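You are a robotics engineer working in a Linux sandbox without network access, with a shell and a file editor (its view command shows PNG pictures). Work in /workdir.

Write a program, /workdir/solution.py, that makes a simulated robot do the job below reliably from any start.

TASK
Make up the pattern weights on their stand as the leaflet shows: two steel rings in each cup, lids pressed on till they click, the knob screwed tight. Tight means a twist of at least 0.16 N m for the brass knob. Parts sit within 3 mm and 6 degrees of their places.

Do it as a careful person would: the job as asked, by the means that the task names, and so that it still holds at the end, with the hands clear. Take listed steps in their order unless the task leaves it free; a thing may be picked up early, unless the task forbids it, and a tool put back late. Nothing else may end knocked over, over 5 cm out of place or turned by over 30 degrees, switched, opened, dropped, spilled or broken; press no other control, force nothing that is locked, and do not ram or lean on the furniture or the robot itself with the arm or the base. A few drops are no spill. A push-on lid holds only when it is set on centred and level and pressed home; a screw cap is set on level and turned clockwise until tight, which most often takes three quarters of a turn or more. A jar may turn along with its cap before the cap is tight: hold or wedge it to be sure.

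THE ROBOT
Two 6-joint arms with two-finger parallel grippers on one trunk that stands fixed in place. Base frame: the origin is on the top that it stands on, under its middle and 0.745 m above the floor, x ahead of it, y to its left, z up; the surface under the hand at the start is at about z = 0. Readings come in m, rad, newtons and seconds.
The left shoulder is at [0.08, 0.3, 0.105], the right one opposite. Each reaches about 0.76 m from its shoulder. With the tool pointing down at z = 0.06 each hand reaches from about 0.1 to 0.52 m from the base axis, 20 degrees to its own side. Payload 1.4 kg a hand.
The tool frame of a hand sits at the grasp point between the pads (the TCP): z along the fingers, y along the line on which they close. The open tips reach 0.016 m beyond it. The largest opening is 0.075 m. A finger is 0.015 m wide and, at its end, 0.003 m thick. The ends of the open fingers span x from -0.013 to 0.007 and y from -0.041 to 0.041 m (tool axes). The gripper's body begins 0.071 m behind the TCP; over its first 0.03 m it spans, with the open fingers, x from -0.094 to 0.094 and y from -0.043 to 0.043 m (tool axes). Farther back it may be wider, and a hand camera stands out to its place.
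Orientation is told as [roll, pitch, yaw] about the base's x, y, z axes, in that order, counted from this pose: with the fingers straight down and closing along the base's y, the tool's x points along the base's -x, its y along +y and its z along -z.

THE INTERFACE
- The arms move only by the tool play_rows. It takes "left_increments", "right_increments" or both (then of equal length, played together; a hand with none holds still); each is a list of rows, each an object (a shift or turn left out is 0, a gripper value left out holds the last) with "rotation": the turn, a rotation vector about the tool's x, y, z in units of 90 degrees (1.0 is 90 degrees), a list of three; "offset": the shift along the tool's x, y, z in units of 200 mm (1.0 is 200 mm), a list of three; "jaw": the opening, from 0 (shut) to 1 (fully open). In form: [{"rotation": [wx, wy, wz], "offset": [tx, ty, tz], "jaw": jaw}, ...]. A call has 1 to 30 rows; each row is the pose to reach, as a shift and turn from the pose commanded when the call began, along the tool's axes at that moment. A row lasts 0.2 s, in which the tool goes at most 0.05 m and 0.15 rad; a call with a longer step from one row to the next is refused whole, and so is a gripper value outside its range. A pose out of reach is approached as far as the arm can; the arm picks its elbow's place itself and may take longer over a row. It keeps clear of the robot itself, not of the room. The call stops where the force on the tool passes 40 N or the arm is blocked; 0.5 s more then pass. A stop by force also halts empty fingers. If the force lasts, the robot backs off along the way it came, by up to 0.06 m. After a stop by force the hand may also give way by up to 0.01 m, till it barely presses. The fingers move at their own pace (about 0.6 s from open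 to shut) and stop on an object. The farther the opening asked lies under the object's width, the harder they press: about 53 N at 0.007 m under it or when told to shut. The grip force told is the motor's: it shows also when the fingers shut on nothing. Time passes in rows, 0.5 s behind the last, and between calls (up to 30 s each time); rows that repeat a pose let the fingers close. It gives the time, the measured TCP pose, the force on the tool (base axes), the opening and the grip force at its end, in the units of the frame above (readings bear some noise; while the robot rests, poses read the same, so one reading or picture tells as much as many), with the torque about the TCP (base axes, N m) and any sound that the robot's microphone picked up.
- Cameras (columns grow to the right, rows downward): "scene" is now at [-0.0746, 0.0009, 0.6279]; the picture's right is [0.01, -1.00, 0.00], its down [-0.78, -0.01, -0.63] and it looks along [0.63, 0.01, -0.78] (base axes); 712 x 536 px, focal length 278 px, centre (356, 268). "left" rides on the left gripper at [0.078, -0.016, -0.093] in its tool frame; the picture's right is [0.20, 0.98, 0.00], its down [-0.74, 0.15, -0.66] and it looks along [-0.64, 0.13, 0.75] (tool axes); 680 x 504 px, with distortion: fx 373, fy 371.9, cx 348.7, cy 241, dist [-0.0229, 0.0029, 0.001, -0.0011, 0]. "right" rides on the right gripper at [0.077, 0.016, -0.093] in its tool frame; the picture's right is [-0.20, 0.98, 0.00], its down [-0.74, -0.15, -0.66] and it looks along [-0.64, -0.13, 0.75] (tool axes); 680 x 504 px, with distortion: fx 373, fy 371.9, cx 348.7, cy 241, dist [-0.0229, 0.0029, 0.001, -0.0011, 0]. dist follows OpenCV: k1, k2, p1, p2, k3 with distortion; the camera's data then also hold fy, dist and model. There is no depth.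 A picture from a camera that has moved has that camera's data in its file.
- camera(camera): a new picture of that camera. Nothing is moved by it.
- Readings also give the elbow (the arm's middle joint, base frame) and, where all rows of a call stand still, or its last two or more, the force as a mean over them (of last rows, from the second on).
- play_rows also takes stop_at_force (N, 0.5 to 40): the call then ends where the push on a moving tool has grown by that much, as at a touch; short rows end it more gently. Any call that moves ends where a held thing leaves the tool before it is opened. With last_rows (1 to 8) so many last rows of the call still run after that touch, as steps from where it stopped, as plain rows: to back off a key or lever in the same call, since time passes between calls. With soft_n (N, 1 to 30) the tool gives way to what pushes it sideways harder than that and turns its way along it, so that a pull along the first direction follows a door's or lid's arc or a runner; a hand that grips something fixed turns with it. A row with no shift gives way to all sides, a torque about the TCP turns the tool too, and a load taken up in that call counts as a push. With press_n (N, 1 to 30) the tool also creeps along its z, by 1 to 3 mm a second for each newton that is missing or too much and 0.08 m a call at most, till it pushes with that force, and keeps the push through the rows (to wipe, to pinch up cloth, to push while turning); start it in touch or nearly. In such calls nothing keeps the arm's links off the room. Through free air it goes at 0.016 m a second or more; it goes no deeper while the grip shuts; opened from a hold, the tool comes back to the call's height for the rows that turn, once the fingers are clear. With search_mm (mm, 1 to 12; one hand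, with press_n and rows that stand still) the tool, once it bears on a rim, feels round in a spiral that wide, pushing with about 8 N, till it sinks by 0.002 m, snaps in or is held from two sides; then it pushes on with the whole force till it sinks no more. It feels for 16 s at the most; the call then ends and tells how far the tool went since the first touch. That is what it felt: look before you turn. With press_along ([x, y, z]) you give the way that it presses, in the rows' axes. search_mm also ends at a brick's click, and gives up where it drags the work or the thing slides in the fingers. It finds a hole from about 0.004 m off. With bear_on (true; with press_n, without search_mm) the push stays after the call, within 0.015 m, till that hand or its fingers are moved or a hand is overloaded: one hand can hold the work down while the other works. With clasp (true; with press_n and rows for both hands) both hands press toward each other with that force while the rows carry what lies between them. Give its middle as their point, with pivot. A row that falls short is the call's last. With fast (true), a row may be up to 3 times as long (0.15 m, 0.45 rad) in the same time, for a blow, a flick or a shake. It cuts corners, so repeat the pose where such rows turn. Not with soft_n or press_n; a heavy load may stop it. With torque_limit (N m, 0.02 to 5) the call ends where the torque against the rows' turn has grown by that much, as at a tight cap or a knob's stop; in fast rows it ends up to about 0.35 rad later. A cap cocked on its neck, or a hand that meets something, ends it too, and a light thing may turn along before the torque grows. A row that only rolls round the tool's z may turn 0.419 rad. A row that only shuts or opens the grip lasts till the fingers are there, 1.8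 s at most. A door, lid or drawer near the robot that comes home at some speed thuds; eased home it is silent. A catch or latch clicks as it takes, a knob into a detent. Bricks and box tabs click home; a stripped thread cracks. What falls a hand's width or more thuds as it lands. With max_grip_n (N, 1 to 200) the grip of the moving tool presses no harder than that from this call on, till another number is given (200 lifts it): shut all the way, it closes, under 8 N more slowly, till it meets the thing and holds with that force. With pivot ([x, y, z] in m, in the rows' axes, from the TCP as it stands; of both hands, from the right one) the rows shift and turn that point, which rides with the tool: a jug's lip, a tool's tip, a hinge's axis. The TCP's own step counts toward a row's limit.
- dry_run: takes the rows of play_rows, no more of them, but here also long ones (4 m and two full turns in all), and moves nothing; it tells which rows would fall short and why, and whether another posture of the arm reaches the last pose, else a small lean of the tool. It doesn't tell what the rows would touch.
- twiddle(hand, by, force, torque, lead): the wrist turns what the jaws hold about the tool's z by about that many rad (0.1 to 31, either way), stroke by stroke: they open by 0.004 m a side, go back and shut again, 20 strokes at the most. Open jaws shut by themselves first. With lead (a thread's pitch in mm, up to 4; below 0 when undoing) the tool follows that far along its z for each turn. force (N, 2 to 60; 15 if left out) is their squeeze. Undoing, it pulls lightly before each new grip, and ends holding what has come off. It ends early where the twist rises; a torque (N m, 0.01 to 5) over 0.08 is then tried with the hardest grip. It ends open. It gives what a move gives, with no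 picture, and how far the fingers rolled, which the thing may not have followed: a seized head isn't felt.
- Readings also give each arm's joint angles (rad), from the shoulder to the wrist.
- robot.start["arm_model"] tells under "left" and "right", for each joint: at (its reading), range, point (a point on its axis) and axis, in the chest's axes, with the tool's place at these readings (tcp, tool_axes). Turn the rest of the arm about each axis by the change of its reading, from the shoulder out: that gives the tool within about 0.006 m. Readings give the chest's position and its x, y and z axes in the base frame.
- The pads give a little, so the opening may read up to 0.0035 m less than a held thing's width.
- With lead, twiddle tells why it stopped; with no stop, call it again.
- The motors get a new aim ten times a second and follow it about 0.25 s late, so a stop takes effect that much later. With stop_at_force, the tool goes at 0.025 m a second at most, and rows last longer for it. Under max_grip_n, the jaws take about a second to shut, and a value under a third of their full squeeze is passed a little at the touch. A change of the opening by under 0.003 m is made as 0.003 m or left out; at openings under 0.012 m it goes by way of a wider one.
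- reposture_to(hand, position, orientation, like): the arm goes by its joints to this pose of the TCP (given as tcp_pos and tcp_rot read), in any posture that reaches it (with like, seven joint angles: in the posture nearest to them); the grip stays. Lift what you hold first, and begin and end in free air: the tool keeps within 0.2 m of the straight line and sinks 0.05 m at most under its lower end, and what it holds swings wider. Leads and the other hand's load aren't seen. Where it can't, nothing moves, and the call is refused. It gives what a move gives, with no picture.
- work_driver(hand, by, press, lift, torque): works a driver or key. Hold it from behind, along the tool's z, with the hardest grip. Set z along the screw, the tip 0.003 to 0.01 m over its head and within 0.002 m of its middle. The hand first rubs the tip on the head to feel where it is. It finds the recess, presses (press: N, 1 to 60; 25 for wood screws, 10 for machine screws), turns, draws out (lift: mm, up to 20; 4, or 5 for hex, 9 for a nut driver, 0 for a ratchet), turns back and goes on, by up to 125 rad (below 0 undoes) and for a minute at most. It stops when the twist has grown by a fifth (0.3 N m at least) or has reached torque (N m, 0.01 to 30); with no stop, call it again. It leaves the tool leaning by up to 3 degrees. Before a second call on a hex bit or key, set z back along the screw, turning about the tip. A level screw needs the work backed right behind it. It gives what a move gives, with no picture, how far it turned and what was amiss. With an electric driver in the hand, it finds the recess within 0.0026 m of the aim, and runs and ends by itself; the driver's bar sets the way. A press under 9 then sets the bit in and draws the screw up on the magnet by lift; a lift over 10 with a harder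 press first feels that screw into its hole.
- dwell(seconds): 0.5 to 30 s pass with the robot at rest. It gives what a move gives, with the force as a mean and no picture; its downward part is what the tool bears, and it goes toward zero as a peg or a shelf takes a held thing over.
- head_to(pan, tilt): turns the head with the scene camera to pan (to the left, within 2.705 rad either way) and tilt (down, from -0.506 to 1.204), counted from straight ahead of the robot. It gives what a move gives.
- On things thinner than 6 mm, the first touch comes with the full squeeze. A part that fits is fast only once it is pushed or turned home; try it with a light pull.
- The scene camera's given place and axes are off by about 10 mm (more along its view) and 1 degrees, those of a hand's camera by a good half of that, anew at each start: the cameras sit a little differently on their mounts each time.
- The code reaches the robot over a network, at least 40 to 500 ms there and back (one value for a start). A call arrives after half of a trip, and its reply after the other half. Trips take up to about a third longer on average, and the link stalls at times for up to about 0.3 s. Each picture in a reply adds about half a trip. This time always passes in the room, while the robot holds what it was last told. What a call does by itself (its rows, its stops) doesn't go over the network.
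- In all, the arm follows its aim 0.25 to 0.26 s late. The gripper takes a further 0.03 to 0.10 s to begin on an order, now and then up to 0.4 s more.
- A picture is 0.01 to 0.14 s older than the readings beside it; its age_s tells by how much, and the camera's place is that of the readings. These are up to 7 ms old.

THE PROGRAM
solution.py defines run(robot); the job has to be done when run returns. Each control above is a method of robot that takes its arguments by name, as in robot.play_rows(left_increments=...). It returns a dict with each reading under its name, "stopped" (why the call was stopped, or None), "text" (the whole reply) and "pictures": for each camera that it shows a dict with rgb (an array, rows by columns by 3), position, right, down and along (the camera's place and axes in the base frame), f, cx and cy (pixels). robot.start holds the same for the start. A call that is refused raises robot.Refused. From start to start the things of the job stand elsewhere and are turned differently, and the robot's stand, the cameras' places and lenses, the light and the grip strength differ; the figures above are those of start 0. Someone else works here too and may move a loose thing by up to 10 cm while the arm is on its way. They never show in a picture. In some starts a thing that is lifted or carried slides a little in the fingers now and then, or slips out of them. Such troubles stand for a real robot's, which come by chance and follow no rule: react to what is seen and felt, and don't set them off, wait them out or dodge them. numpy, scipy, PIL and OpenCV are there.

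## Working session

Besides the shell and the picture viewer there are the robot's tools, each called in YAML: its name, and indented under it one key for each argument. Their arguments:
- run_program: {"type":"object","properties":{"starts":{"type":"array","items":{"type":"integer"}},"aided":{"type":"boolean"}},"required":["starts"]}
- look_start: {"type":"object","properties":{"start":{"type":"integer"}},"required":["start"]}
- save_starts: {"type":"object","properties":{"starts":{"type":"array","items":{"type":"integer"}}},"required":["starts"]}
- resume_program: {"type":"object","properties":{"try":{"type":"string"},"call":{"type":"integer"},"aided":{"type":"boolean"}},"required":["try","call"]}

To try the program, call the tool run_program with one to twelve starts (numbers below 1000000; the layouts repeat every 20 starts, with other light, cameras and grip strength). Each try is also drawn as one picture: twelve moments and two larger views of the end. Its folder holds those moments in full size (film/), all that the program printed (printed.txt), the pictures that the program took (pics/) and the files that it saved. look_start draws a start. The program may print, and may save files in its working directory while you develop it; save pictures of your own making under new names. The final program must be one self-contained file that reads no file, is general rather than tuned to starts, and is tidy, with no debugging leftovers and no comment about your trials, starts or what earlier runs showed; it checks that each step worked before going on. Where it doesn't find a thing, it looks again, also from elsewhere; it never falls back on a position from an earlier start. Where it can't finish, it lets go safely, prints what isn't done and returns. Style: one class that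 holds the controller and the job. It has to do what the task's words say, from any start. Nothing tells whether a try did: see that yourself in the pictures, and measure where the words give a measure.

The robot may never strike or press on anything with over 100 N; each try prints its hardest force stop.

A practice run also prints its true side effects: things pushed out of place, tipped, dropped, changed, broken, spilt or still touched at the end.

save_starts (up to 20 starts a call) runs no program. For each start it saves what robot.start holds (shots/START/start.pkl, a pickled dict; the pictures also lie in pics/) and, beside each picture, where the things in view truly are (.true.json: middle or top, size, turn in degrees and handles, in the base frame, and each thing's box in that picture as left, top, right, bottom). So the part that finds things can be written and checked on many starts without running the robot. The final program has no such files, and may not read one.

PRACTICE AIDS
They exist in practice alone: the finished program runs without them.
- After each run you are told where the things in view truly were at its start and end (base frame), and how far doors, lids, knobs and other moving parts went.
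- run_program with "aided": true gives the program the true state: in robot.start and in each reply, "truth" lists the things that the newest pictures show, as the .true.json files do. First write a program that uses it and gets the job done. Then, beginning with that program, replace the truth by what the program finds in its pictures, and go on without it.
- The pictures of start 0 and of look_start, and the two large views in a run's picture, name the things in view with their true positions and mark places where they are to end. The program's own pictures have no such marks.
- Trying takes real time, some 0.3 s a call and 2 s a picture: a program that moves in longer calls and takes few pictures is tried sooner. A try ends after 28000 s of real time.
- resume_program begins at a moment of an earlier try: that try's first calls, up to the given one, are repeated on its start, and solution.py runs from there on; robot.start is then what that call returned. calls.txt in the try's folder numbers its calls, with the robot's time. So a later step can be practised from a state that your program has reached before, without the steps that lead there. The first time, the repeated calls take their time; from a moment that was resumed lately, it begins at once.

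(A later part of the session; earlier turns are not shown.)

```bash
cd /workdir && cat tools/vis.py tools/fing.py tools/cal2.py tools/cal3.py tools/tile.py
```

```text
import numpy as np, cv2
from scipy.spatial.transform import Rotation as Rot
def rv(w): return Rot.from_rotvec(w).as_matrix()
def rz(a): return rv([0,0,a])
class View:
    def __init__(s,pic):
        s.rgb=pic['rgb']; s.f=np.array([pic['f'],pic.get('fy',pic['f'])]); s.c=np.array([pic['cx'],pic['cy']])
        s.d=np.array(pic.get('dist',[0]*5),float)
        R=np.array([pic['right'],pic['down'],pic['along']]).T; u,_,v=np.linalg.svd(R); s.R=u@v; s.p=np.array(pic['position'],float)
        s.img=cv2.GaussianBlur(np.sqrt(s.rgb.astype(np.float32)/255),(0,0),0.7)
    def pc(s,P):
        x=P[...,:2]/np.maximum(P[...,2:],1e-3); r2=np.minimum((x**2).sum(-1,keepdims=True),3); k1,k2,p1,p2,k3=s.d
        xy=x[...,:1]*x[...,1:]
        xd=x*(1+k1*r2+k2*r2**2+k3*r2**3)+np.concatenate([2*p1*xy+p2*(r2+2*x[...,:1]**2),p1*(r2+2*x[...,1:]**2)+2*p2*xy],-1)
        return xd*s.f+s.c
    def proj(s,P,R=None,p=None):
        R=s.R if R is None else R; p=s.p if p is None else p
        return s.pc((np.asarray(P)-p)@R)
    def ray(s,uv):
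        K=np.array([[s.f[0],0,s.c[0]],[0,s.f[1],s.c[1]],[0,0,1]])
        x=cv2.undistortPoints(np.array(uv,float).reshape(-1,1,2),K,s.d).reshape(-1,2)
        return np.c_[x,np.ones(len(x))]
def seg(a,b,st=0.002):
    a=np.array(a,float);b=np.array(b,float);L=np.linalg.norm(b-a);n=max(2,int(L/st));t=(np.arange(n)+.5)/n
    return a+np.outer(t,b-a),np.tile((b-a)/L,(n,1))
def circ(r,z,n=48):
    a=np.arange(n)*2*np.pi/n
    return np.c_[r*np.cos(a),r*np.sin(a),np.full(n,z)],np.c_[-np.sin(a),np.cos(a),0*a]
def cat(L): return np.vstack([l[0] for l in L]),np.vstack([l[1] for l in L])
def hexa(af,z):
    a=np.radians(30+60*np.arange(7)); V=np.c_[np.cos(a),np.sin(a)]*af/np.sqrt(3)
    return cat([seg([*V[i],z],[*V[i+1],z],0.003) for i in range(6)])
def place(m,c,yaw): R=rz(yaw); return m[0]@R.T+c,m[1]@R.T
def profile(v,uv,n,L):
    t=np.arange(-L-1,L+1.01,0.5,dtype=np.float32)
    xy=(uv[:,None,:]+n[:,None,:]*t[None,:,None]).astype(np.float32)
    I=cv2.remap(v.img,xy[...,0],xy[...,1],cv2.INTER_LINEAR,borderMode=cv2.BORDER_REPLICATE)
    g=np.linalg.norm(I[:,4:]-I[:,:-4],axis=2)
    return t[2:-2],g
def peaks(v,uv,n,L):
    t,g=profile(v,uv,n,L)
    sc=g*np.exp(-0.5*(t/(0.8*L))**2); sc[:,[0,-1]]=0
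    sc[:,1:-1]*=(g[:,1:-1]>=g[:,:-2])&(g[:,1:-1]>=g[:,2:])
    k=np.clip(sc.argmax(1),1,len(t)-2); i=np.arange(len(k))
    a,b,c=g[i,k-1],g[i,k],g[i,k+1]
    return t[k]+0.5*np.clip(0.5*(a-c)/np.minimum(a-2*b+c,-1e-6),-1,1),b*(sc.max(1)>0)
def fit(v,fn,x0,sig,Ls=(12,8,5,3,2,2),mask=None):
    """fn(x)->(P,T) in camera frame"""
    x=np.array(x0,float);x0=x.copy();sig=np.array(sig,float);H,W=v.rgb.shape[:2]
    for L in Ls:
        P,T=fn(x);uv=v.pc(P);t=v.pc(P+T*1e-4)-uv;n=np.c_[-t[:,1],t[:,0]];n/=np.linalg.norm(n,axis=1,keepdims=True)+1e-12
        ok=(uv[:,0]>3)&(uv[:,0]<W-4)&(uv[:,1]>3)&(uv[:,1]<H-4)&(P[:,2]>0.02)
        if mask is not None: ok&=~mask[np.clip(uv[:,1].astype(int),0,H-1),np.clip(uv[:,0].astype(int),0,W-1)]
        d,g=peaks(v,uv,n,L)
        J=np.stack([((v.pc(fn(x+np.eye(len(x))[j]*sig[j]*1e-3)[0])-uv)*n).sum(1)*1e3 for j in range(len(x))],1)
        w0=ok*np.clip((g-0.015)/0.04,0,1);dx=np.zeros(len(x))
        for it in range(6):
            r=d-J@dx;sc=max(0.35,L*0.5*0.6**it);w=w0/(1+(r/sc)**2)**2
            A=J.T@(J*w[:,None])+np.eye(len(x))
            dx=np.linalg.solve(A,J.T@(w*d)-(x-x0)/sig)
        x=x+dx*sig
    r=d-J@dx
    return x,dict(inl=((abs(r)<0.8)&(w0>0.3)).sum()/max(1,ok.sum()),n=ok.sum(),r=r,w=w,uv=v.pc(fn(x)[0]),ok=ok,sd=np.sqrt(np.diag(np.linalg.inv(A)))*sig,A=A)
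def draw(v,infos,scale=1):
    im=cv2.resize(v.rgb[:,:,::-1],None,fx=scale,fy=scale,interpolation=cv2.INTER_CUBIC)
    for info in infos:
        for u,w,o in zip(info['uv'],info['w'],info['ok']):
            if o: cv2.circle(im,tuple(((u+.5)*scale-.5).round().astype(int).tolist()),0 if scale==1 else 1,(0,255,0) if w>0.3 else (0,0,255),-1)
    return im
def coarse(v,P,T,rad=50,mask=None,blur=1.5):
    g=cv2.GaussianBlur(v.img,(0,0),blur);gx=cv2.Sobel(g,-1,1,0)/8;gy=cv2.Sobel(g,-1,0,1)/8
    uv=v.pc(P);t=v.pc(P+T*1e-4)-uv;n=np.c_[-t[:,1],t[:,0]];n/=np.linalg.norm(n,axis=1,keepdims=True)+1e-12
    H,W=g.shape[:2];S=np.zeros((2*rad+1,2*rad+1),np.float32);maps=[]
    for a in np.arange(8)*np.pi/8:
        m=np.minimum(np.linalg.norm(gx*np.cos(a)+gy*np.sin(a),axis=2),0.04)-0.7*np.minimum(np.linalg.norm(-gx*np.sin(a)+gy*np.cos(a),axis=2),0.04)
        if mask is not None: m[mask]=0
        maps.append(np.pad(m,rad))
    k=np.round(np.arctan2(n[:,1],n[:,0])/(np.pi/8)).astype(int)%8
    for (x,y),kk,z in zip(uv.round().astype(int),k,P[:,2]):
        if 0<=x<W and 0<=y<H and z>0.02: S+=maps[kk][y:y+2*rad+1,x:x+2*rad+1]
    y,x=np.unravel_index(S.argmax(),S.shape)
    return np.array([x-rad,y-rad]),S.max()
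import sys,pickle,json,glob; sys.path.insert(0,'/workdir/tools')
from vis import *; from tile import tile; from kin import rpy
from scipy.optimize import least_squares
def mount(r,h,pic):
    v=View(pic);R=rpy(r[h+'_tcp_rot']);return R.T@v.R,R.T@(v.p-r[h+'_tcp_pos'])
data=[];M={'left':[],'right':[]}
for s in range(20):
    st=pickle.load(open(f'shots/{s}/start.pkl','rb'))
    for h in('left','right'):
        R,p=mount(st,h,st['pictures'][h]);M[h].append(np.r_[p,R.T.ravel()]);data.append((f'{s}{h}',h,View(st['pictures'][h]),st[h+'_opening']))
for h in M: print(h,np.round(np.mean(M[h],0),4),np.round(np.std(M[h],0),4))
NOM={}
for h in M:
    m=np.mean(M[h],0);u,_,w=np.linalg.svd(m[3:].reshape(3,3).T);NOM[h]=(u@w,m[:3])
log=pickle.load(open('runs/006_start3/log.pkl','rb'))
ser=[]
for k,r in [l for l in log if l[0]=='cam'][:12]:
    (h,pic),=r['pictures'].items();op=r['state'][h+'_opening']
    if op>0.02: ser.append((f'3{h}',h,View(pic),op))
# initial vertices: rotated pixel, side, y beyond pad
v0=ser[2][2];Rn,pn=NOM['right']
def back(px,y):
    d=Rn@v0.ray([679-px[0],503-px[1]])[0];return d/np.linalg.norm(d)
lines=[((115,156),(234,270),1,.095,.125),((240,278),(263,318),1,.127,.133),((238,112),(272,312),1,.12,.137),((378,105),(388,265),-1,.13,.14),((390,276),(397,296),-1,.14,.14),((520,133),(438,242),-1,.11,.135),((432,250),(408,296),-1,.135,.138)]
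side=np.array([l[2] for l in lines])
V0=np.array([[pn+back(l[0],0)*l[3],pn+back(l[1],0)*l[4]] for l in lines]);V0[:,:,1]-=side[:,None]*0.0225
def pts(V,op,h,n=14):
    t=(np.arange(n)+.5)/n;P=V[:,:1]+(V[:,1:]-V[:,:1])*t[None,:,None];P=P+(side*op/2)[:,None,None]*np.array([0,1,0])
    T=np.repeat((V[:,1]-V[:,0])[:,None],n,1);T/=np.linalg.norm(T,axis=2,keepdims=True)
    m=np.array([1,1 if h=='right' else -1,1]);return P.reshape(-1,3)*m,T.reshape(-1,3)*m
def incam(V,op,h,x):
    P,T=pts(V,op,h);R=rv(x[3:])@NOM[h][0];return (P-NOM[h][1]-x[:3])@R,T@R
def bundle(V,X,D,Ls,mp=1):
    keys=sorted(set(d[0] for d in D))
    for L in Ls:
        obs=[]
        for k,h,v,op in D:
            P,T=incam(V,op,h,X[k]);uv=v.pc(P);t=v.pc(P+T*1e-4)-uv;n=np.c_[-t[:,1],t[:,0]];n/=np.linalg.norm(n,axis=1,keepdims=True)
            d,g=peaks(v,uv,n,L);obs.append((uv+n*d[:,None],n,np.clip((g-.03)/.1,0,1)))
        def res(z):
            Vv=z[:V.size].reshape(V.shape)*1e-3;xs=z[V.size:].reshape(-1,6)
            o=[(((v.pc(incam(Vv,op,h,xs[keys.index(k)]*[1e-3,1e-3,1e-3,2e-3,2e-3,2e-3])[0])-u)*n).sum(1)*w) for (k,h,v,op),(u,n,w) in zip(D,obs)]
            o=np.concatenate(o);o=np.sign(o)*np.sqrt(np.log1p((o/(L/6))**2))*2
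            dv=(Vv-V0);tt=V0[:,1]-V0[:,0];tt/=np.linalg.norm(tt,axis=1,keepdims=True)
            return np.r_[o,dv.ravel()/0.03,(dv*tt[:,None]).sum(2).ravel()/0.003,(xs/3*mp).ravel()]
        z=np.r_[V.ravel()*1e3,np.array([X[k]/[1e-3,1e-3,1e-3,2e-3,2e-3,2e-3] for k in keys]).ravel()]
        r=least_squares(res,z,max_nfev=8);z=r.x;V=z[:V.size].reshape(V.shape)*1e-3
        for i,k in enumerate(keys): X[k]=z[V.size:].reshape(-1,6)[i]*[1e-3,1e-3,1e-3,2e-3,2e-3,2e-3]
        print(L,r.cost/len(D))
    return V
X={'3right':np.zeros(6)}
V=bundle(V0,X,ser[1:4],(10,8,6),3);V=bundle(V,X,ser[:4],(8,5,3,2),3)
def each(V):
  for k,h,v,op in data:
    best=None
    for dz in(-1,0,1):
        x=np.r_[NOM[h][0][:,2]*dz*.006,0,0,0];sh,sc=coarse(v,*incam(V,op,h,x),40,None,2)
        if best is None or sc>best[0]: best=(sc,x-np.r_[NOM[h][0]@[sh[0]*.125/373,sh[1]*.125/373,0],0,0,0])
    X[k],info=fit(v,lambda x:incam(V,op,h,x),best[1],[.004]*3+[.008]*3,(12,10,8,5,3,2))
each(V)
m=np.mean([X[k][:3]*[1,1 if h=='right' else -1,1] for k,h,_,_ in data],0);print('mean',m)
V=V-m;V0=V0-m
for k in X: X[k][:3]-=m*[1,1 if 'right' in k else -1,1]
V=bundle(V,X,data+ser,(4,2,2))
A=np.array([X[k] for k,h,_,_ in data]);print(np.round(A.mean(0)*1e3,2),np.round(A.std(0)*1e3,2))
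print(np.round(V*1e3,2).tolist())
pickle.dump((V,side,NOM,X),open('my/finger.pkl','wb'))
ims=[]
for k,h,v,op in [data[0],data[5],ser[3],ser[6]]:
    x,info=fit(v,lambda x:incam(V,op,h,x),X[k],[.004]*3+[.008]*3,(2,2));print(k,info['inl'],np.median(abs(info['r'])),np.round(info['sd']*1e3,2));ims.append(draw(v,[info])[::-1,::-1])
import sys,pickle; sys.path.insert(0,'/workdir/tools')
from vis import *; from tile import tile; from kin import *
V,side,NOM,_=pickle.load(open('/workdir/my/finger.pkl','rb'))
def fpts(op,h,n=14):
    t=(np.arange(n)+.5)/n;P=V[:,:1]+(V[:,1:]-V[:,:1])*t[None,:,None];P=P+(side*op/2)[:,None,None]*np.array([0,1,0])
    T=np.repeat((V[:,1]-V[:,0])[:,None],n,1);T/=np.linalg.norm(T,axis=2,keepdims=True)
    m=np.array([1,1 if h=='right' else -1,1]);return P.reshape(-1,3)*m,T.reshape(-1,3)*m
def getmount(v,h,op):
    def fn(x): P,T=fpts(op,h);R=rv(x[3:])@NOM[h][0];return (P-NOM[h][1]-x[:3])@R,T@R
    best=None
    for dz in(-1,0,1):
        x=np.r_[NOM[h][0][:,2]*dz*.006,0,0,0];sh,sc=coarse(v,*fn(x),40,None,2)
        if best is None or sc>best[0]: best=(sc,x-np.r_[NOM[h][0]@[sh[0]*.125/373,sh[1]*.125/373,0],0,0,0])
    x,info=fit(v,fn,best[1],[.005]*3+[.007]*3,(12,10,8,5,3,2))
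    return rv(x[3:])@NOM[h][0],NOM[h][1]+x[:3]
def fmask(v,M,op):
    m=np.zeros(v.rgb.shape[:2],np.uint8)
    for s in(1,-1):
        for piece in([(6.4,0,16.6),(-6,0,16.6),(6.4,3,16.6),(6.4,7.8,-11.6),(-31,0,-11.6),(6.4,0,-11.6)],[(6.4,7.8,-11.6),(-31,0,-11.6),(6.4,0,-11.6),(6.4,26,-54),(-50,0,-33),(-62,0,-66),(6.4,0,-66),(6.4,27,-66)]):
            P=(np.array(piece)*1e-3+[0,op/2,0])*[1,s,1]
            cv2.fillConvexPoly(m,cv2.convexHull(v.pc((P-M[1])@M[0]).round().astype(np.int32)),1)
    m[415:]=1
    return cv2.dilate(m,np.ones((9,9)))>0
SH=dict(rr=.022,rh=.006,rz=.013,laf=.055,lz=.019,lh=.006,co=.0555,ci=.049,cz=.032,a=.095,b=.065,t=.02,rod=.005)
K=list(SH)
def world(T,cam,s):
    L=[]
    for t in T:
        c=np.array(t['centre'])*[1,1,0];y=np.radians(t['yaw']);n=t['name']
        def hx(af,z): P,Tt=hexa(.055,0);return P*af/.055+[0,0,z],Tt
        if n=='steel ring': L+=[place(circ(s['rr'],s['rz']),c,y),place(circ(s['rh'],s['rz'],12),c,y)]
        if n=='weight lid': L+=[place(hx(s['laf'],s['lz']),c,y),place(circ(s['lh'],s['lz'],12),c,y)]
        if n=='weight cup': L+=[place(hx(s['co'],s['cz']),c,y),place(hx(s['ci'],s['cz']),c,y)]
        if n=='weight stand':
            cl=rz(-y)@(cam-c)
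            for nx,ny in((1,0),(-1,0),(0,1),(0,-1)):
                m=np.array([nx*s['a'],ny*s['b'],0]);e=np.array([abs(ny)*.075,abs(nx)*.045,0]);front=(cl-m)@[nx,ny,0]>0
                z=[0,0,0 if front else s['t']];P,Tt=seg(-e,e,.004);L.append(place((P+m+z,Tt),c,y))
            d=(c-cam)*[1,1,0];d/=np.linalg.norm(d);w=np.array([-d[1],d[0],0])*s['rod'];P,Tt=seg([0,0,.03],[0,0,.145],.003)
            L+=[(P+c+w,Tt),(P+c-w,Tt)]
    return cat(L)
def solve(v,T,m,R0,p0,s):
    P,Tn=world(T,p0,s)
    def fn(x): R=rv(x[3:])@R0; return (P-p0-x[:3])@R,Tn@R
    res=[]
    for roll in(-.05,0,.05):
      for d in([0,0,0],[0,0,.01],[0,0,-.01],R0[:,2]*.012,-R0[:,2]*.012):
        x=np.r_[d,R0[:,2]*roll]
        sh,sc=coarse(v,*fn(x),50,m,2.5)
        res.append((sc,x+np.r_[0,0,0,R0@[sh[1]/420,-sh[0]/420,0]]))
    res.sort(key=lambda a:-a[0])
    out=[fit(v,fn,r[1],[.015]*3+[.06]*3,(14,12,10,8,6,6,4,4,3,2,2),m) for r in res[:4]]
    return max(out,key=lambda o:o[1]['inl'])
if __name__=='__main__':
    log=pickle.load(open(sys.argv[1]+'/log.pkl','rb'))
    T={}
    for k,r in log:
        for t in r.get('truth',[]): T[tuple(t['centre'])]=t
    T=list(T.values());ims=[];out=[];st=log[0][1]
    M={h:getmount(View(st['pictures'][h]),h,st[h+'_opening']) for h in('left','right')}
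    for k,r in [l for l in log if l[0]=='cam'][int(sys.argv[2]):]:
        if 'scene' in r['pictures']: continue
        (h,pic),=r['pictures'].items();v=View(pic);S=r['state'];m=fmask(v,M[h],S[h+'_opening'])
        Rt=rpy(S[h+'_tcp_rot']);pt=np.array(S[h+'_tcp_pos']);R0=Rt@M[h][0];p0=pt+Rt@M[h][1]
        x,info=solve(v,T,m,R0,p0,SH)
        out.append(dict(h=h,S=S,v=v,m=m,R0=R0,p0=p0,x=x,inl=info['inl'],Rt=Rt,pt=pt))
    s=dict(SH)
    for it in range(3):
        A=np.eye(len(K))*1e-2;bb=np.zeros(len(K))
        for o in out:
            def fn(x):
                P,Tn=world(T,o['p0']+o['x'][:3],{k:s[k]+d for k,d in zip(K,x[6:])});R=rv(x[3:6])@o['R0'];return (P-o['p0']-x[:3])@R,Tn@R
            x,info=fit(o['v'],fn,np.r_[o['x'],np.zeros(len(K))],[.01]*3+[.05]*3+[.002]*len(K),(4,3,2,2),o['m'])
            if info['inl']>.5:
                I=np.linalg.inv(np.linalg.inv(info['A'])[6:,6:]);A+=I-np.eye(len(K))*.999;bb+=I@x[6:]
        d=np.linalg.solve(A,bb);s={k:s[k]+e for k,e in zip(K,d)};print({k:round(float(s[k])*1e3,2) for k in K})
        for o in out:
            P,Tn=world(T,o['p0']+o['x'][:3],s)
            def fn(x): R=rv(x[3:6])@o['R0'];return (P-o['p0']-x[:3])@R,Tn@R
            o['x'],o['info']=fit(o['v'],fn,o['x'],[.01]*3+[.05]*3,(6,4,3,2,2),o['m'])
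    for o in out:
        h=o['h'];x=o['x'];Rt=rv(x[3:])@o['Rt'];pt=o['p0']+x[:3]-Rt@M[h][1];o['Rtrue']=Rt;o['ptrue']=pt
        print(h[0],np.round(o['pt'],2),np.round(o['S'][h+'_tcp_rot'],1),'dtcp',np.round((pt-o['pt'])*1e3,1),'tool dw',np.round(np.degrees(o['Rt'].T@x[3:]),1),'inl %.2f'%o['info']['inl'],o['info']['n'])
        ims.append(draw(o['v'],[o['info']])[::-1,::-1]);del o['v'],o['m']
    pickle.dump(out,open(sys.argv[1]+'/pnp.pkl','wb'))
    if sys.argv[3:]: tile([ims[i] for i in map(int,sys.argv[3:])],'/workdir/my/t.png',2)
import sys,pickle; sys.path.insert(0,'/workdir/tools')
from vis import *; from kin import *
np.set_printoptions(suppress=True,linewidth=200)
out=pickle.load(open(sys.argv[1]+'/pnp.pkl','rb'));log=pickle.load(open(sys.argv[1]+'/log.pkl','rb'));st=log[0][1]
gos=[r for k,r in log if k!='cam']
for h in('right','left'):
    k=Kin(st,h);D=[o for o in out if o['h']==h and o['info']['inl']>.56]
    def feats(o):
        q=np.array(o['S'][h+'_joint angles']);p,R,P,A=k.fk(q,True)
        ms=[(1,(P[1]+P[2])/2,1.2),(2,(P[2]+P[3])/2,1.0),(3,P[4],.4),(4,P[5],.4),(5,p+R@[-.04,0,-.1],.7)]
        tau=np.array([sum(np.cross(c-P[j],[0,0,-9.81*m])@A[j] for i,c,m in ms if i>=j) for j in range(6)])
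        sg=np.zeros(7);prev=None
        for g in gos:
            if g['time']>o['S']['time']: break
            qq=np.array(g[h+'_joint angles'])
            if prev is not None: sg=np.clip(sg+(qq-prev)/0.005,-1,1)
            prev=qq
        return k.jac(q),tau,sg[k.idx]
    F=[feats(o) for o in D]
    E=[np.r_[o['ptrue']-o['pt'],Rot.from_matrix(o['Rtrue']@o['Rt'].T).as_rotvec()] for o in D]
    W=np.array([1e3]*3+[1/0.004]*3)
    for name in('offs+base','offs+back','offs+base+back','offs+base+back+flex','offs+back+flex','offs+back+gain'):
        def des(i):
            J,tau,sg=F[i];R=D[i]['Rt'];c=[J]
            if 'base' in name: c.append(np.eye(6)[:,:3]*0.2)
            if 'back' in name: c.append(J*sg)
            if 'flex' in name: c.append(J*np.tanh(tau/0.05)*[0,0,0,1,1,1]);c.append(J*tau*.2)
            if 'gain' in name: c.append(J*(np.array(D[i]['S'][h+'_joint angles'])-k.at)[k.idx])
            return np.hstack(c)*W[:,None]
        A=np.vstack([des(i) for i in range(len(D))]);b=np.concatenate([e*W for e in E])
        x=np.linalg.solve(A.T@A+np.eye(A.shape[1])/.05**2,A.T@b);r=(b-A@x).reshape(-1,6)/W
        print(h,name,'deg',np.round(np.degrees(x),2),'\n      rms mm',np.round(r[:,:3].std(0)*1e3,2),'deg',np.round(np.degrees(r[:,3:].std(0)),2))
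import sys,cv2,numpy as np
def tile(files,out,cols=2,rot=True,scale=1.0):
    ims=[]
    for f in files:
        im=cv2.imread(f) if isinstance(f,str) else f
        if rot and isinstance(f,str) and 'scene' not in f: im=im[::-1,::-1].copy()
        im=cv2.resize(im,(int(680*scale),int(504*scale)),interpolation=cv2.INTER_AREA)
        if isinstance(f,str): cv2.putText(im,f.split('/')[-1][:-4],(5,15),0,0.5,(0,0,255),1)
        ims.append(im)
    while len(ims)%cols: ims.append(ims[0]*0)
    cv2.imwrite(out,np.vstack([np.hstack(ims[i:i+cols]) for i in range(0,len(ims),cols)]))
if __name__=='__main__':
    d=sys.argv[1]; cols=int(sys.argv[2]); sc=float(sys.argv[3])
    import glob
    fs=[]
    for a in sys.argv[4:]: fs+=sorted(glob.glob(f'/workdir/runs/{d}*/pics/{a}*.png'))
    tile(fs,'/workdir/my/t.png',cols,True,sc)
```

View /workdir/start0/pics/000_scene.png

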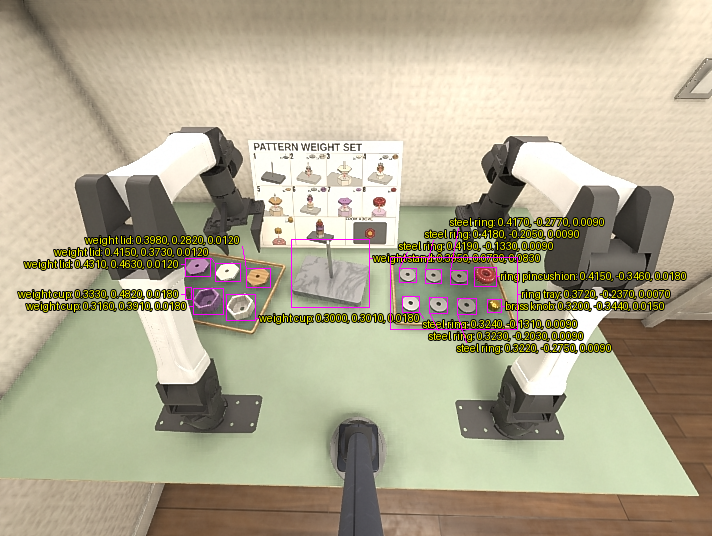

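```bash
cd /workdir && ls runs/006_start3/pics | grep png | tr '\n' ' '; python3 - <<'E'
import pickle,json
st=pickle.load(open('shots/3/start.pkl','rb'))
print(st.keys())
print(st['arm_model']['right'])
log=pickle.load(open('runs/006_start3/log.pkl','rb'))
T={}
for k,r in log:
    for t in r.get('truth',[]): T[tuple(t['centre'])]=t
for t in T.values(): print({k:v for k,v in t.items() if k!='box'})
print(log[5][1]['text'])
E
python3 tools/tile.py 006_start3 3 0.75 0[2-4][0-9]_ >/dev/null; ls runs/006_start3/pics | grep png | wc -l
```

```text
000_left.png 000_right.png 000_scene.png 002_right.png 004_right.png 007_right.png 009_right.png 012_right.png 014_right.png 018_left.png 020_left.png 022_left.png 025_left.png 027_left.png 030_left.png 036_right.png 039_right.png 041_right.png 042_scene.png 047_right.png 049_right.png 051_right.png 053_right.png 056_right.png 058_right.png 061_right.png 063_right.png 066_right.png 068_right.png 071_right.png 073_right.png 075_right.png 078_right.png 080_right.png 083_right.png 085_right.png 087_right.png 090_right.png 092_right.png 094_right.png 097_right.png 101_left.png 103_left.png 105_left.png 107_left.png 110_left.png 112_left.png 114_left.png 117_left.png 119_left.png 121_left.png 124_left.png 126_left.png 128_left.png 131_left.png 133_left.png 135_left.png 137_left.png 140_left.png 142_left.png 144_left.png 146_left.png 149_left.png dict_keys(['stopped', 'text', 'time', 'left_tcp_pos', 'left_tcp_rot', 'left_force', 'left_torque', 'left_opening', 'left_gripper_force', 'left_joint angles', 'left_elbow', 'right_tcp_pos', 'right_tcp_rot', 'right_force', 'right_torque', 'right_opening', 'right_gripper_force', 'right_joint angles', 'right_elbow', 'chest position', 'chest axes', 'head pan, tilt', 'pictures', 'arm_model'])
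{'at': [0.00785, 0.45379, 0.0, 1.28352, 1.42558, 1.56224, 0.01431], 'range': [[-2.58309, 3.01942], [-1.53589, 2.05949], [0.0, 0.0], [0.03491, 3.05433], [-1.53589, 1.53589], [0.03491, 3.10669], [-2.05949, 2.05949]], 'point': [[0.06, -0.3, -0.0409], [0.08, -0.2998, 0.0], [0.08, -0.2998, 0.0], [0.1957, -0.2989, 0.2373], [0.4473, -0.2969, 0.2559], [0.4852, -0.2967, 0.181], [0.4449, -0.2967, 0.1466]], 'axis': [[0.0, 0.0, 1.0], [-0.0078, 1.0, 0.0], [0.0, 0.0, 0.0], [-0.0078, 1.0, 0.0], [-0.0078, 1.0, 0.0], [-0.9997, -0.0078, 0.0213], [-0.0214, 0.0083, -0.9997]], 'slides': [False, False, False, False, False, False, False], 'tcp': [0.3981, -0.2953, 0.0166], 'tool_axes': [[-0.9998, 0.0065, 0.0214], [0.0067, 0.9999, 0.0082], [-0.0214, 0.0083, -0.9997]]}
{'name': 'weight stand', 'centre': [0.288, -0.018, 0.083], 'size': [0.19, 0.13, 0.165], 'yaw': -95.0, 'tilt': 0, 'foot_top_z': [0.0, 0.165]}
{'name': 'weight cup', 'centre': [0.26, 0.169, 0.018], 'size': [0.056, 0.065, 0.027], 'yaw': -91.0, 'tilt': 0, 'foot_top_z': [0.005, 0.032]}
{'name': 'steel ring', 'centre': [0.263, -0.229, 0.009], 'size': [0.045, 0.045, 0.008], 'yaw': -86.0, 'tilt': 0, 'foot_top_z': [0.005, 0.013]}
{'name': 'steel ring', 'centre': [0.357, -0.222, 0.009], 'size': [0.045, 0.045, 0.008], 'yaw': -86.0, 'tilt': 0, 'foot_top_z': [0.005, 0.013]}
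{'name': 'weight cup', 'centre': [0.264, 0.353, 0.018], 'size': [0.056, 0.065, 0.027], 'yaw': -91.0, 'tilt': 0, 'foot_top_z': [0.005, 0.032]}
{'name': 'steel ring', 'centre': [0.268, -0.301, 0.009], 'size': [0.045, 0.045, 0.008], 'yaw': -86.0, 'tilt': 0, 'foot_top_z': [0.005, 0.013]}
{'name': 'steel ring', 'centre': [0.363, -0.293, 0.009], 'size': [0.045, 0.045, 0.008], 'yaw': -86.0, 'tilt': 0, 'foot_top_z': [0.005, 0.013]}
{'name': 'weight cup', 'centre': [0.262, 0.261, 0.018], 'size': [0.056, 0.065, 0.027], 'yaw': -91.0, 'tilt': 0, 'foot_top_z': [0.005, 0.032]}
{'name': 'steel ring', 'centre': [0.274, -0.372, 0.009], 'size': [0.045, 0.045, 0.008], 'yaw': -86.0, 'tilt': 0, 'foot_top_z': [0.005, 0.013]}
{'name': 'steel ring', 'centre': [0.368, -0.365, 0.009], 'size': [0.045, 0.045, 0.008], 'yaw': -86.0, 'tilt': 0, 'foot_top_z': [0.005, 0.013]}
{'name': 'ring pincushion', 'centre': [0.374, -0.434, 0.018], 'size': [0.056, 0.056, 0.025], 'yaw': -86.0, 'tilt': 0, 'foot_top_z': [0.005, 0.03]}
{'name': 'weight lid', 'centre': [0.362, 0.258, 0.012], 'size': [0.056, 0.065, 0.014], 'yaw': -91.0, 'tilt': 0, 'foot_top_z': [0.005, 0.019]}
{'name': 'weight lid', 'centre': [0.36, 0.166, 0.012], 'size': [0.056, 0.065, 0.014], 'yaw': -91.0, 'tilt': 0, 'foot_top_z': [0.005, 0.019]}
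{'name': 'weight lid', 'centre': [0.364, 0.35, 0.012], 'size': [0.056, 0.065, 0.014], 'yaw': -91.0, 'tilt': 0, 'foot_top_z': [0.005, 0.019]}
{'name': 'ring tray', 'centre': [0.32, -0.33, 0.007], 'size': [0.3, 0.22, 0.013], 'yaw': -86.0, 'tilt': 0, 'foot_top_z': [0.0, 0.013]}
{'name': 'cup tray', 'centre': [0.312, 0.26, 0.007], 'size': [0.3, 0.22, 0.013], 'yaw': -91.0, 'tilt': 0, 'foot_top_z': [0.0, 0.013]}
{'name': 'pattern weight set leaflet', 'centre': [0.569, -0.044, 0.133], 'size': [0.42, 0.193, 0.265], 'yaw': -88.0, 'tilt': 0, 'foot_top_z': [0.0, 0.265]}
{'name': 'brass knob', 'centre': [0.279, -0.441, 0.015], 'size': [0.028, 0.027, 0.02], 'yaw': -86.0, 'tilt': 0, 'foot_top_z': [0.005, 0.025]}
time: 7.4
left_tcp_pos: [0.3986, 0.2943, 0.1162]
left_tcp_rot: [-0.012, 0.005, 0.002]
left_force: [-0.1, 1.4, 1.1]
left_mean force: [0.33, 0.02, -0.17]
left_torque: [0.01, -0.02, 0.0]
left_opening: 0.075
left_gripper_force: 0.0
left_joint angles: [0.01, 0.438, 0.0, 1.326, 1.382, 1.559, 0.01]
left_elbow: [0.1921, 0.299, 0.3441]
right_tcp_pos: [0.3298, -0.3608, 0.16]
right_tcp_rot: [0.0, -0.492, -0.293]
right_force: [1.1, 0.5, 0.1]
right_mean force: [0.54, 0.1, 0.23]
right_torque: [0.02, 0.01, -0.02]
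right_opening: 0.045
right_gripper_force: 0.2
right_joint angles: [-0.209, -0.26, 0.0, 1.943, 0.969, 1.611, 0.075]
right_elbow: [0.0132, -0.29, 0.36]
right joints allow a turn about the tool's z of: [2.094, -2.269]
chest position: [0.0001, 0.0001, 0.1048]
chest axes: [[1.0, 0.0, 0.0], [0.0, 1.0, 0.0], [0.0, 0.0, 1.0]]
head pan, tilt: [-0.019, 0.965]
63
```

```bash
cd /workdir && python3 tools/tile.py 006_start3 3 0.8 047_ 056_ 066_ 078_ 087_ 094_ 103_ 119_ 142_
```

```text
(no output)
```

View /workdir/my/t.png

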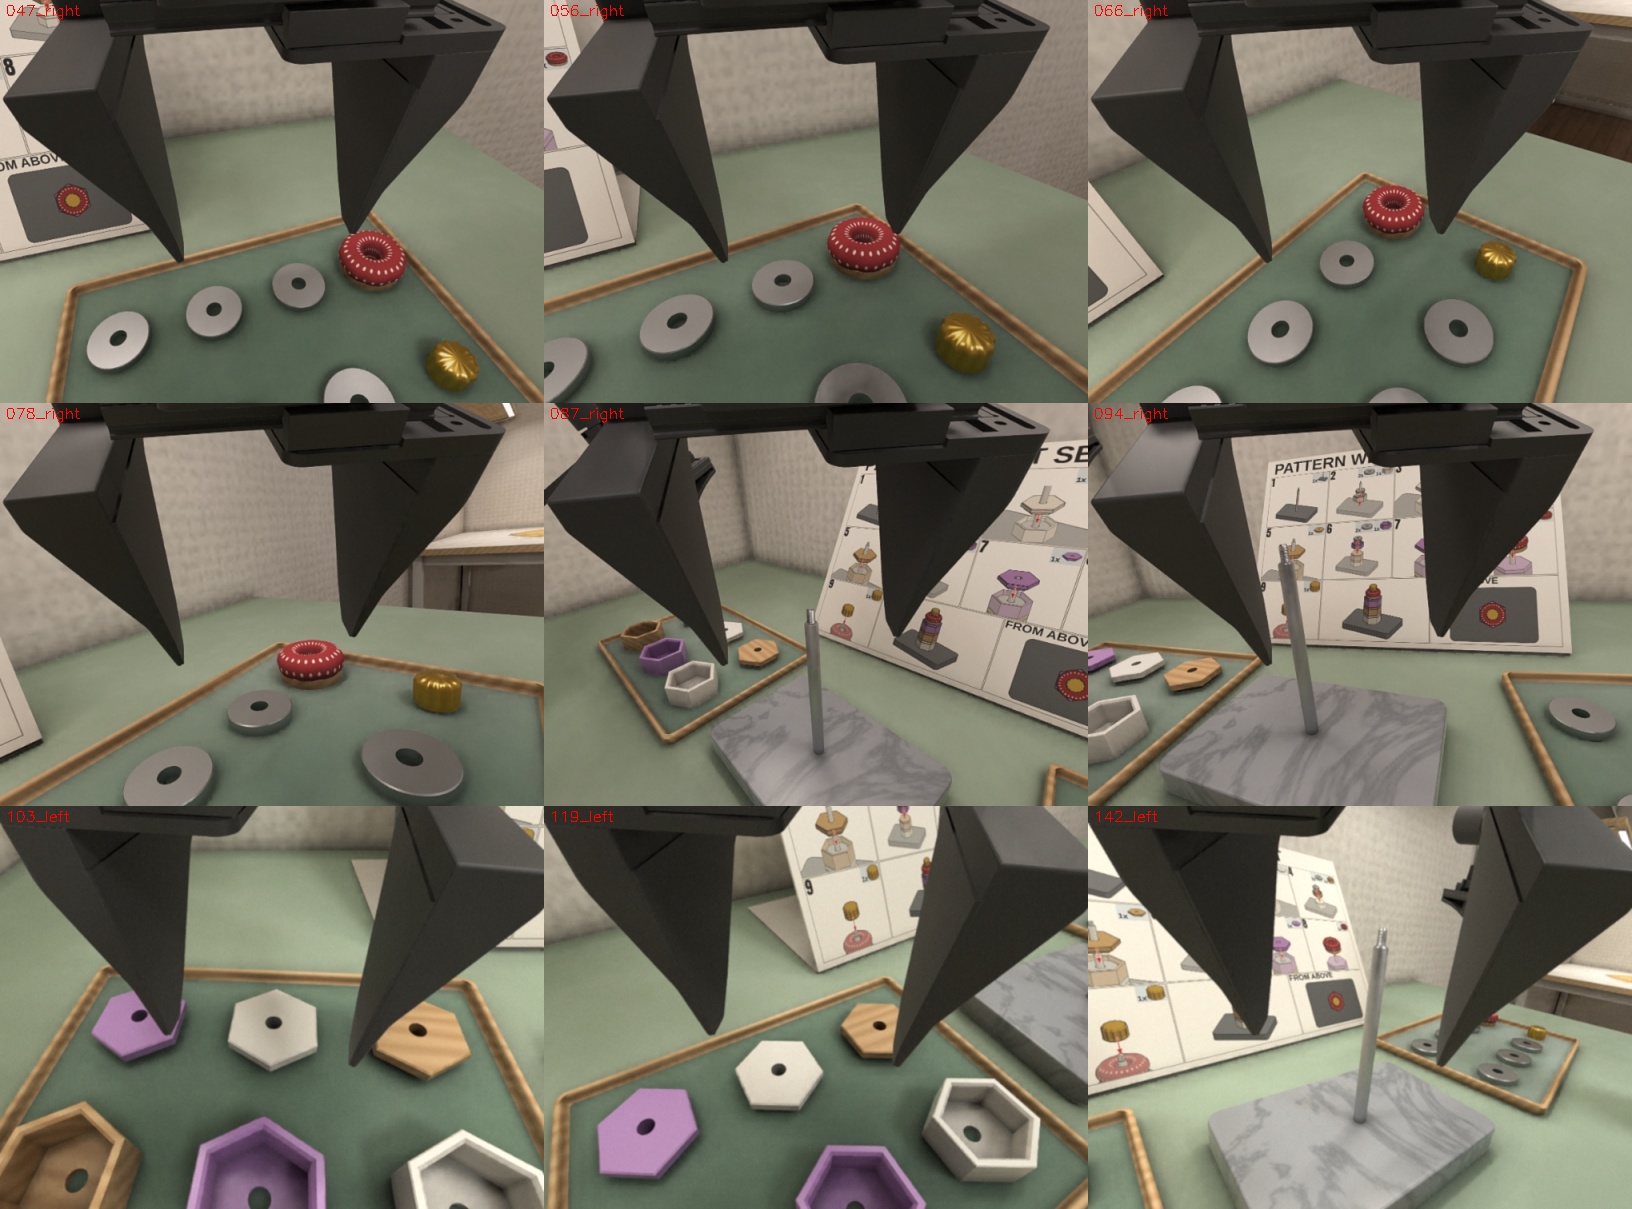

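```bash
cd /workdir && python3 tools/tile.py 006_start3 2 1.2 036_ 039_ 041_ 042_
```

```text
(no output)
```

View /workdir/my/t.png

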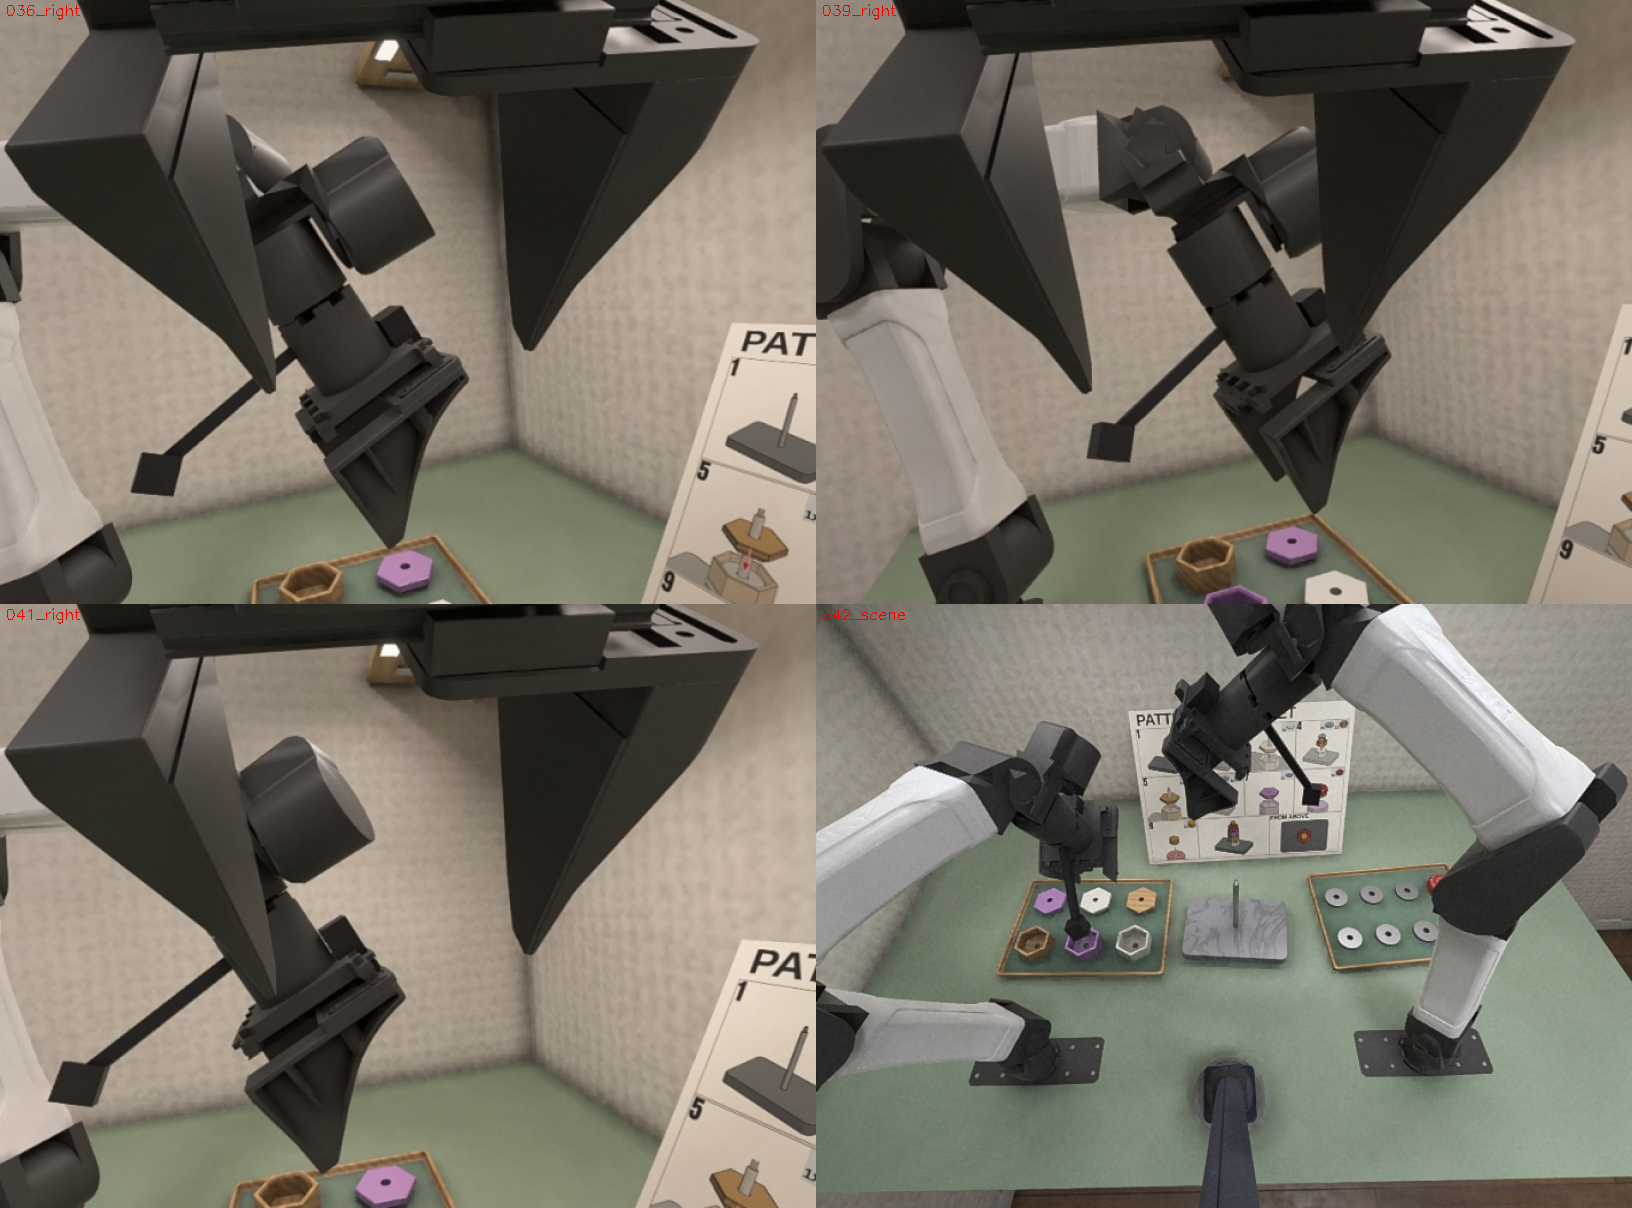

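```bash
cd /workdir && python3 - <<'E'
import cv2,numpy as np
def crop(n,x,y,w=130,h=100,s=4):
    im=cv2.imread(f'runs/006_start3/pics/{n}.png')[::-1,::-1]
    x=int(x/0.8);y=int(y/0.8)
    c=im[max(0,y-h//2):max(0,y-h//2)+h,max(0,x-w//2):max(0,x-w//2)+w]
    return cv2.resize(c,(w*s,h*s),interpolation=cv2.INTER_CUBIC)
a=[crop('078_right',310,260),crop('078_right',437,290),crop('056_right',421,342),crop('094_right',200,165),crop('094_right',100,270),crop('142_left',293,145)]
cv2.imwrite('my/t.png',np.vstack([np.hstack(a[:3]),np.hstack(a[3:])]))
E
```

```text
(no output)
```

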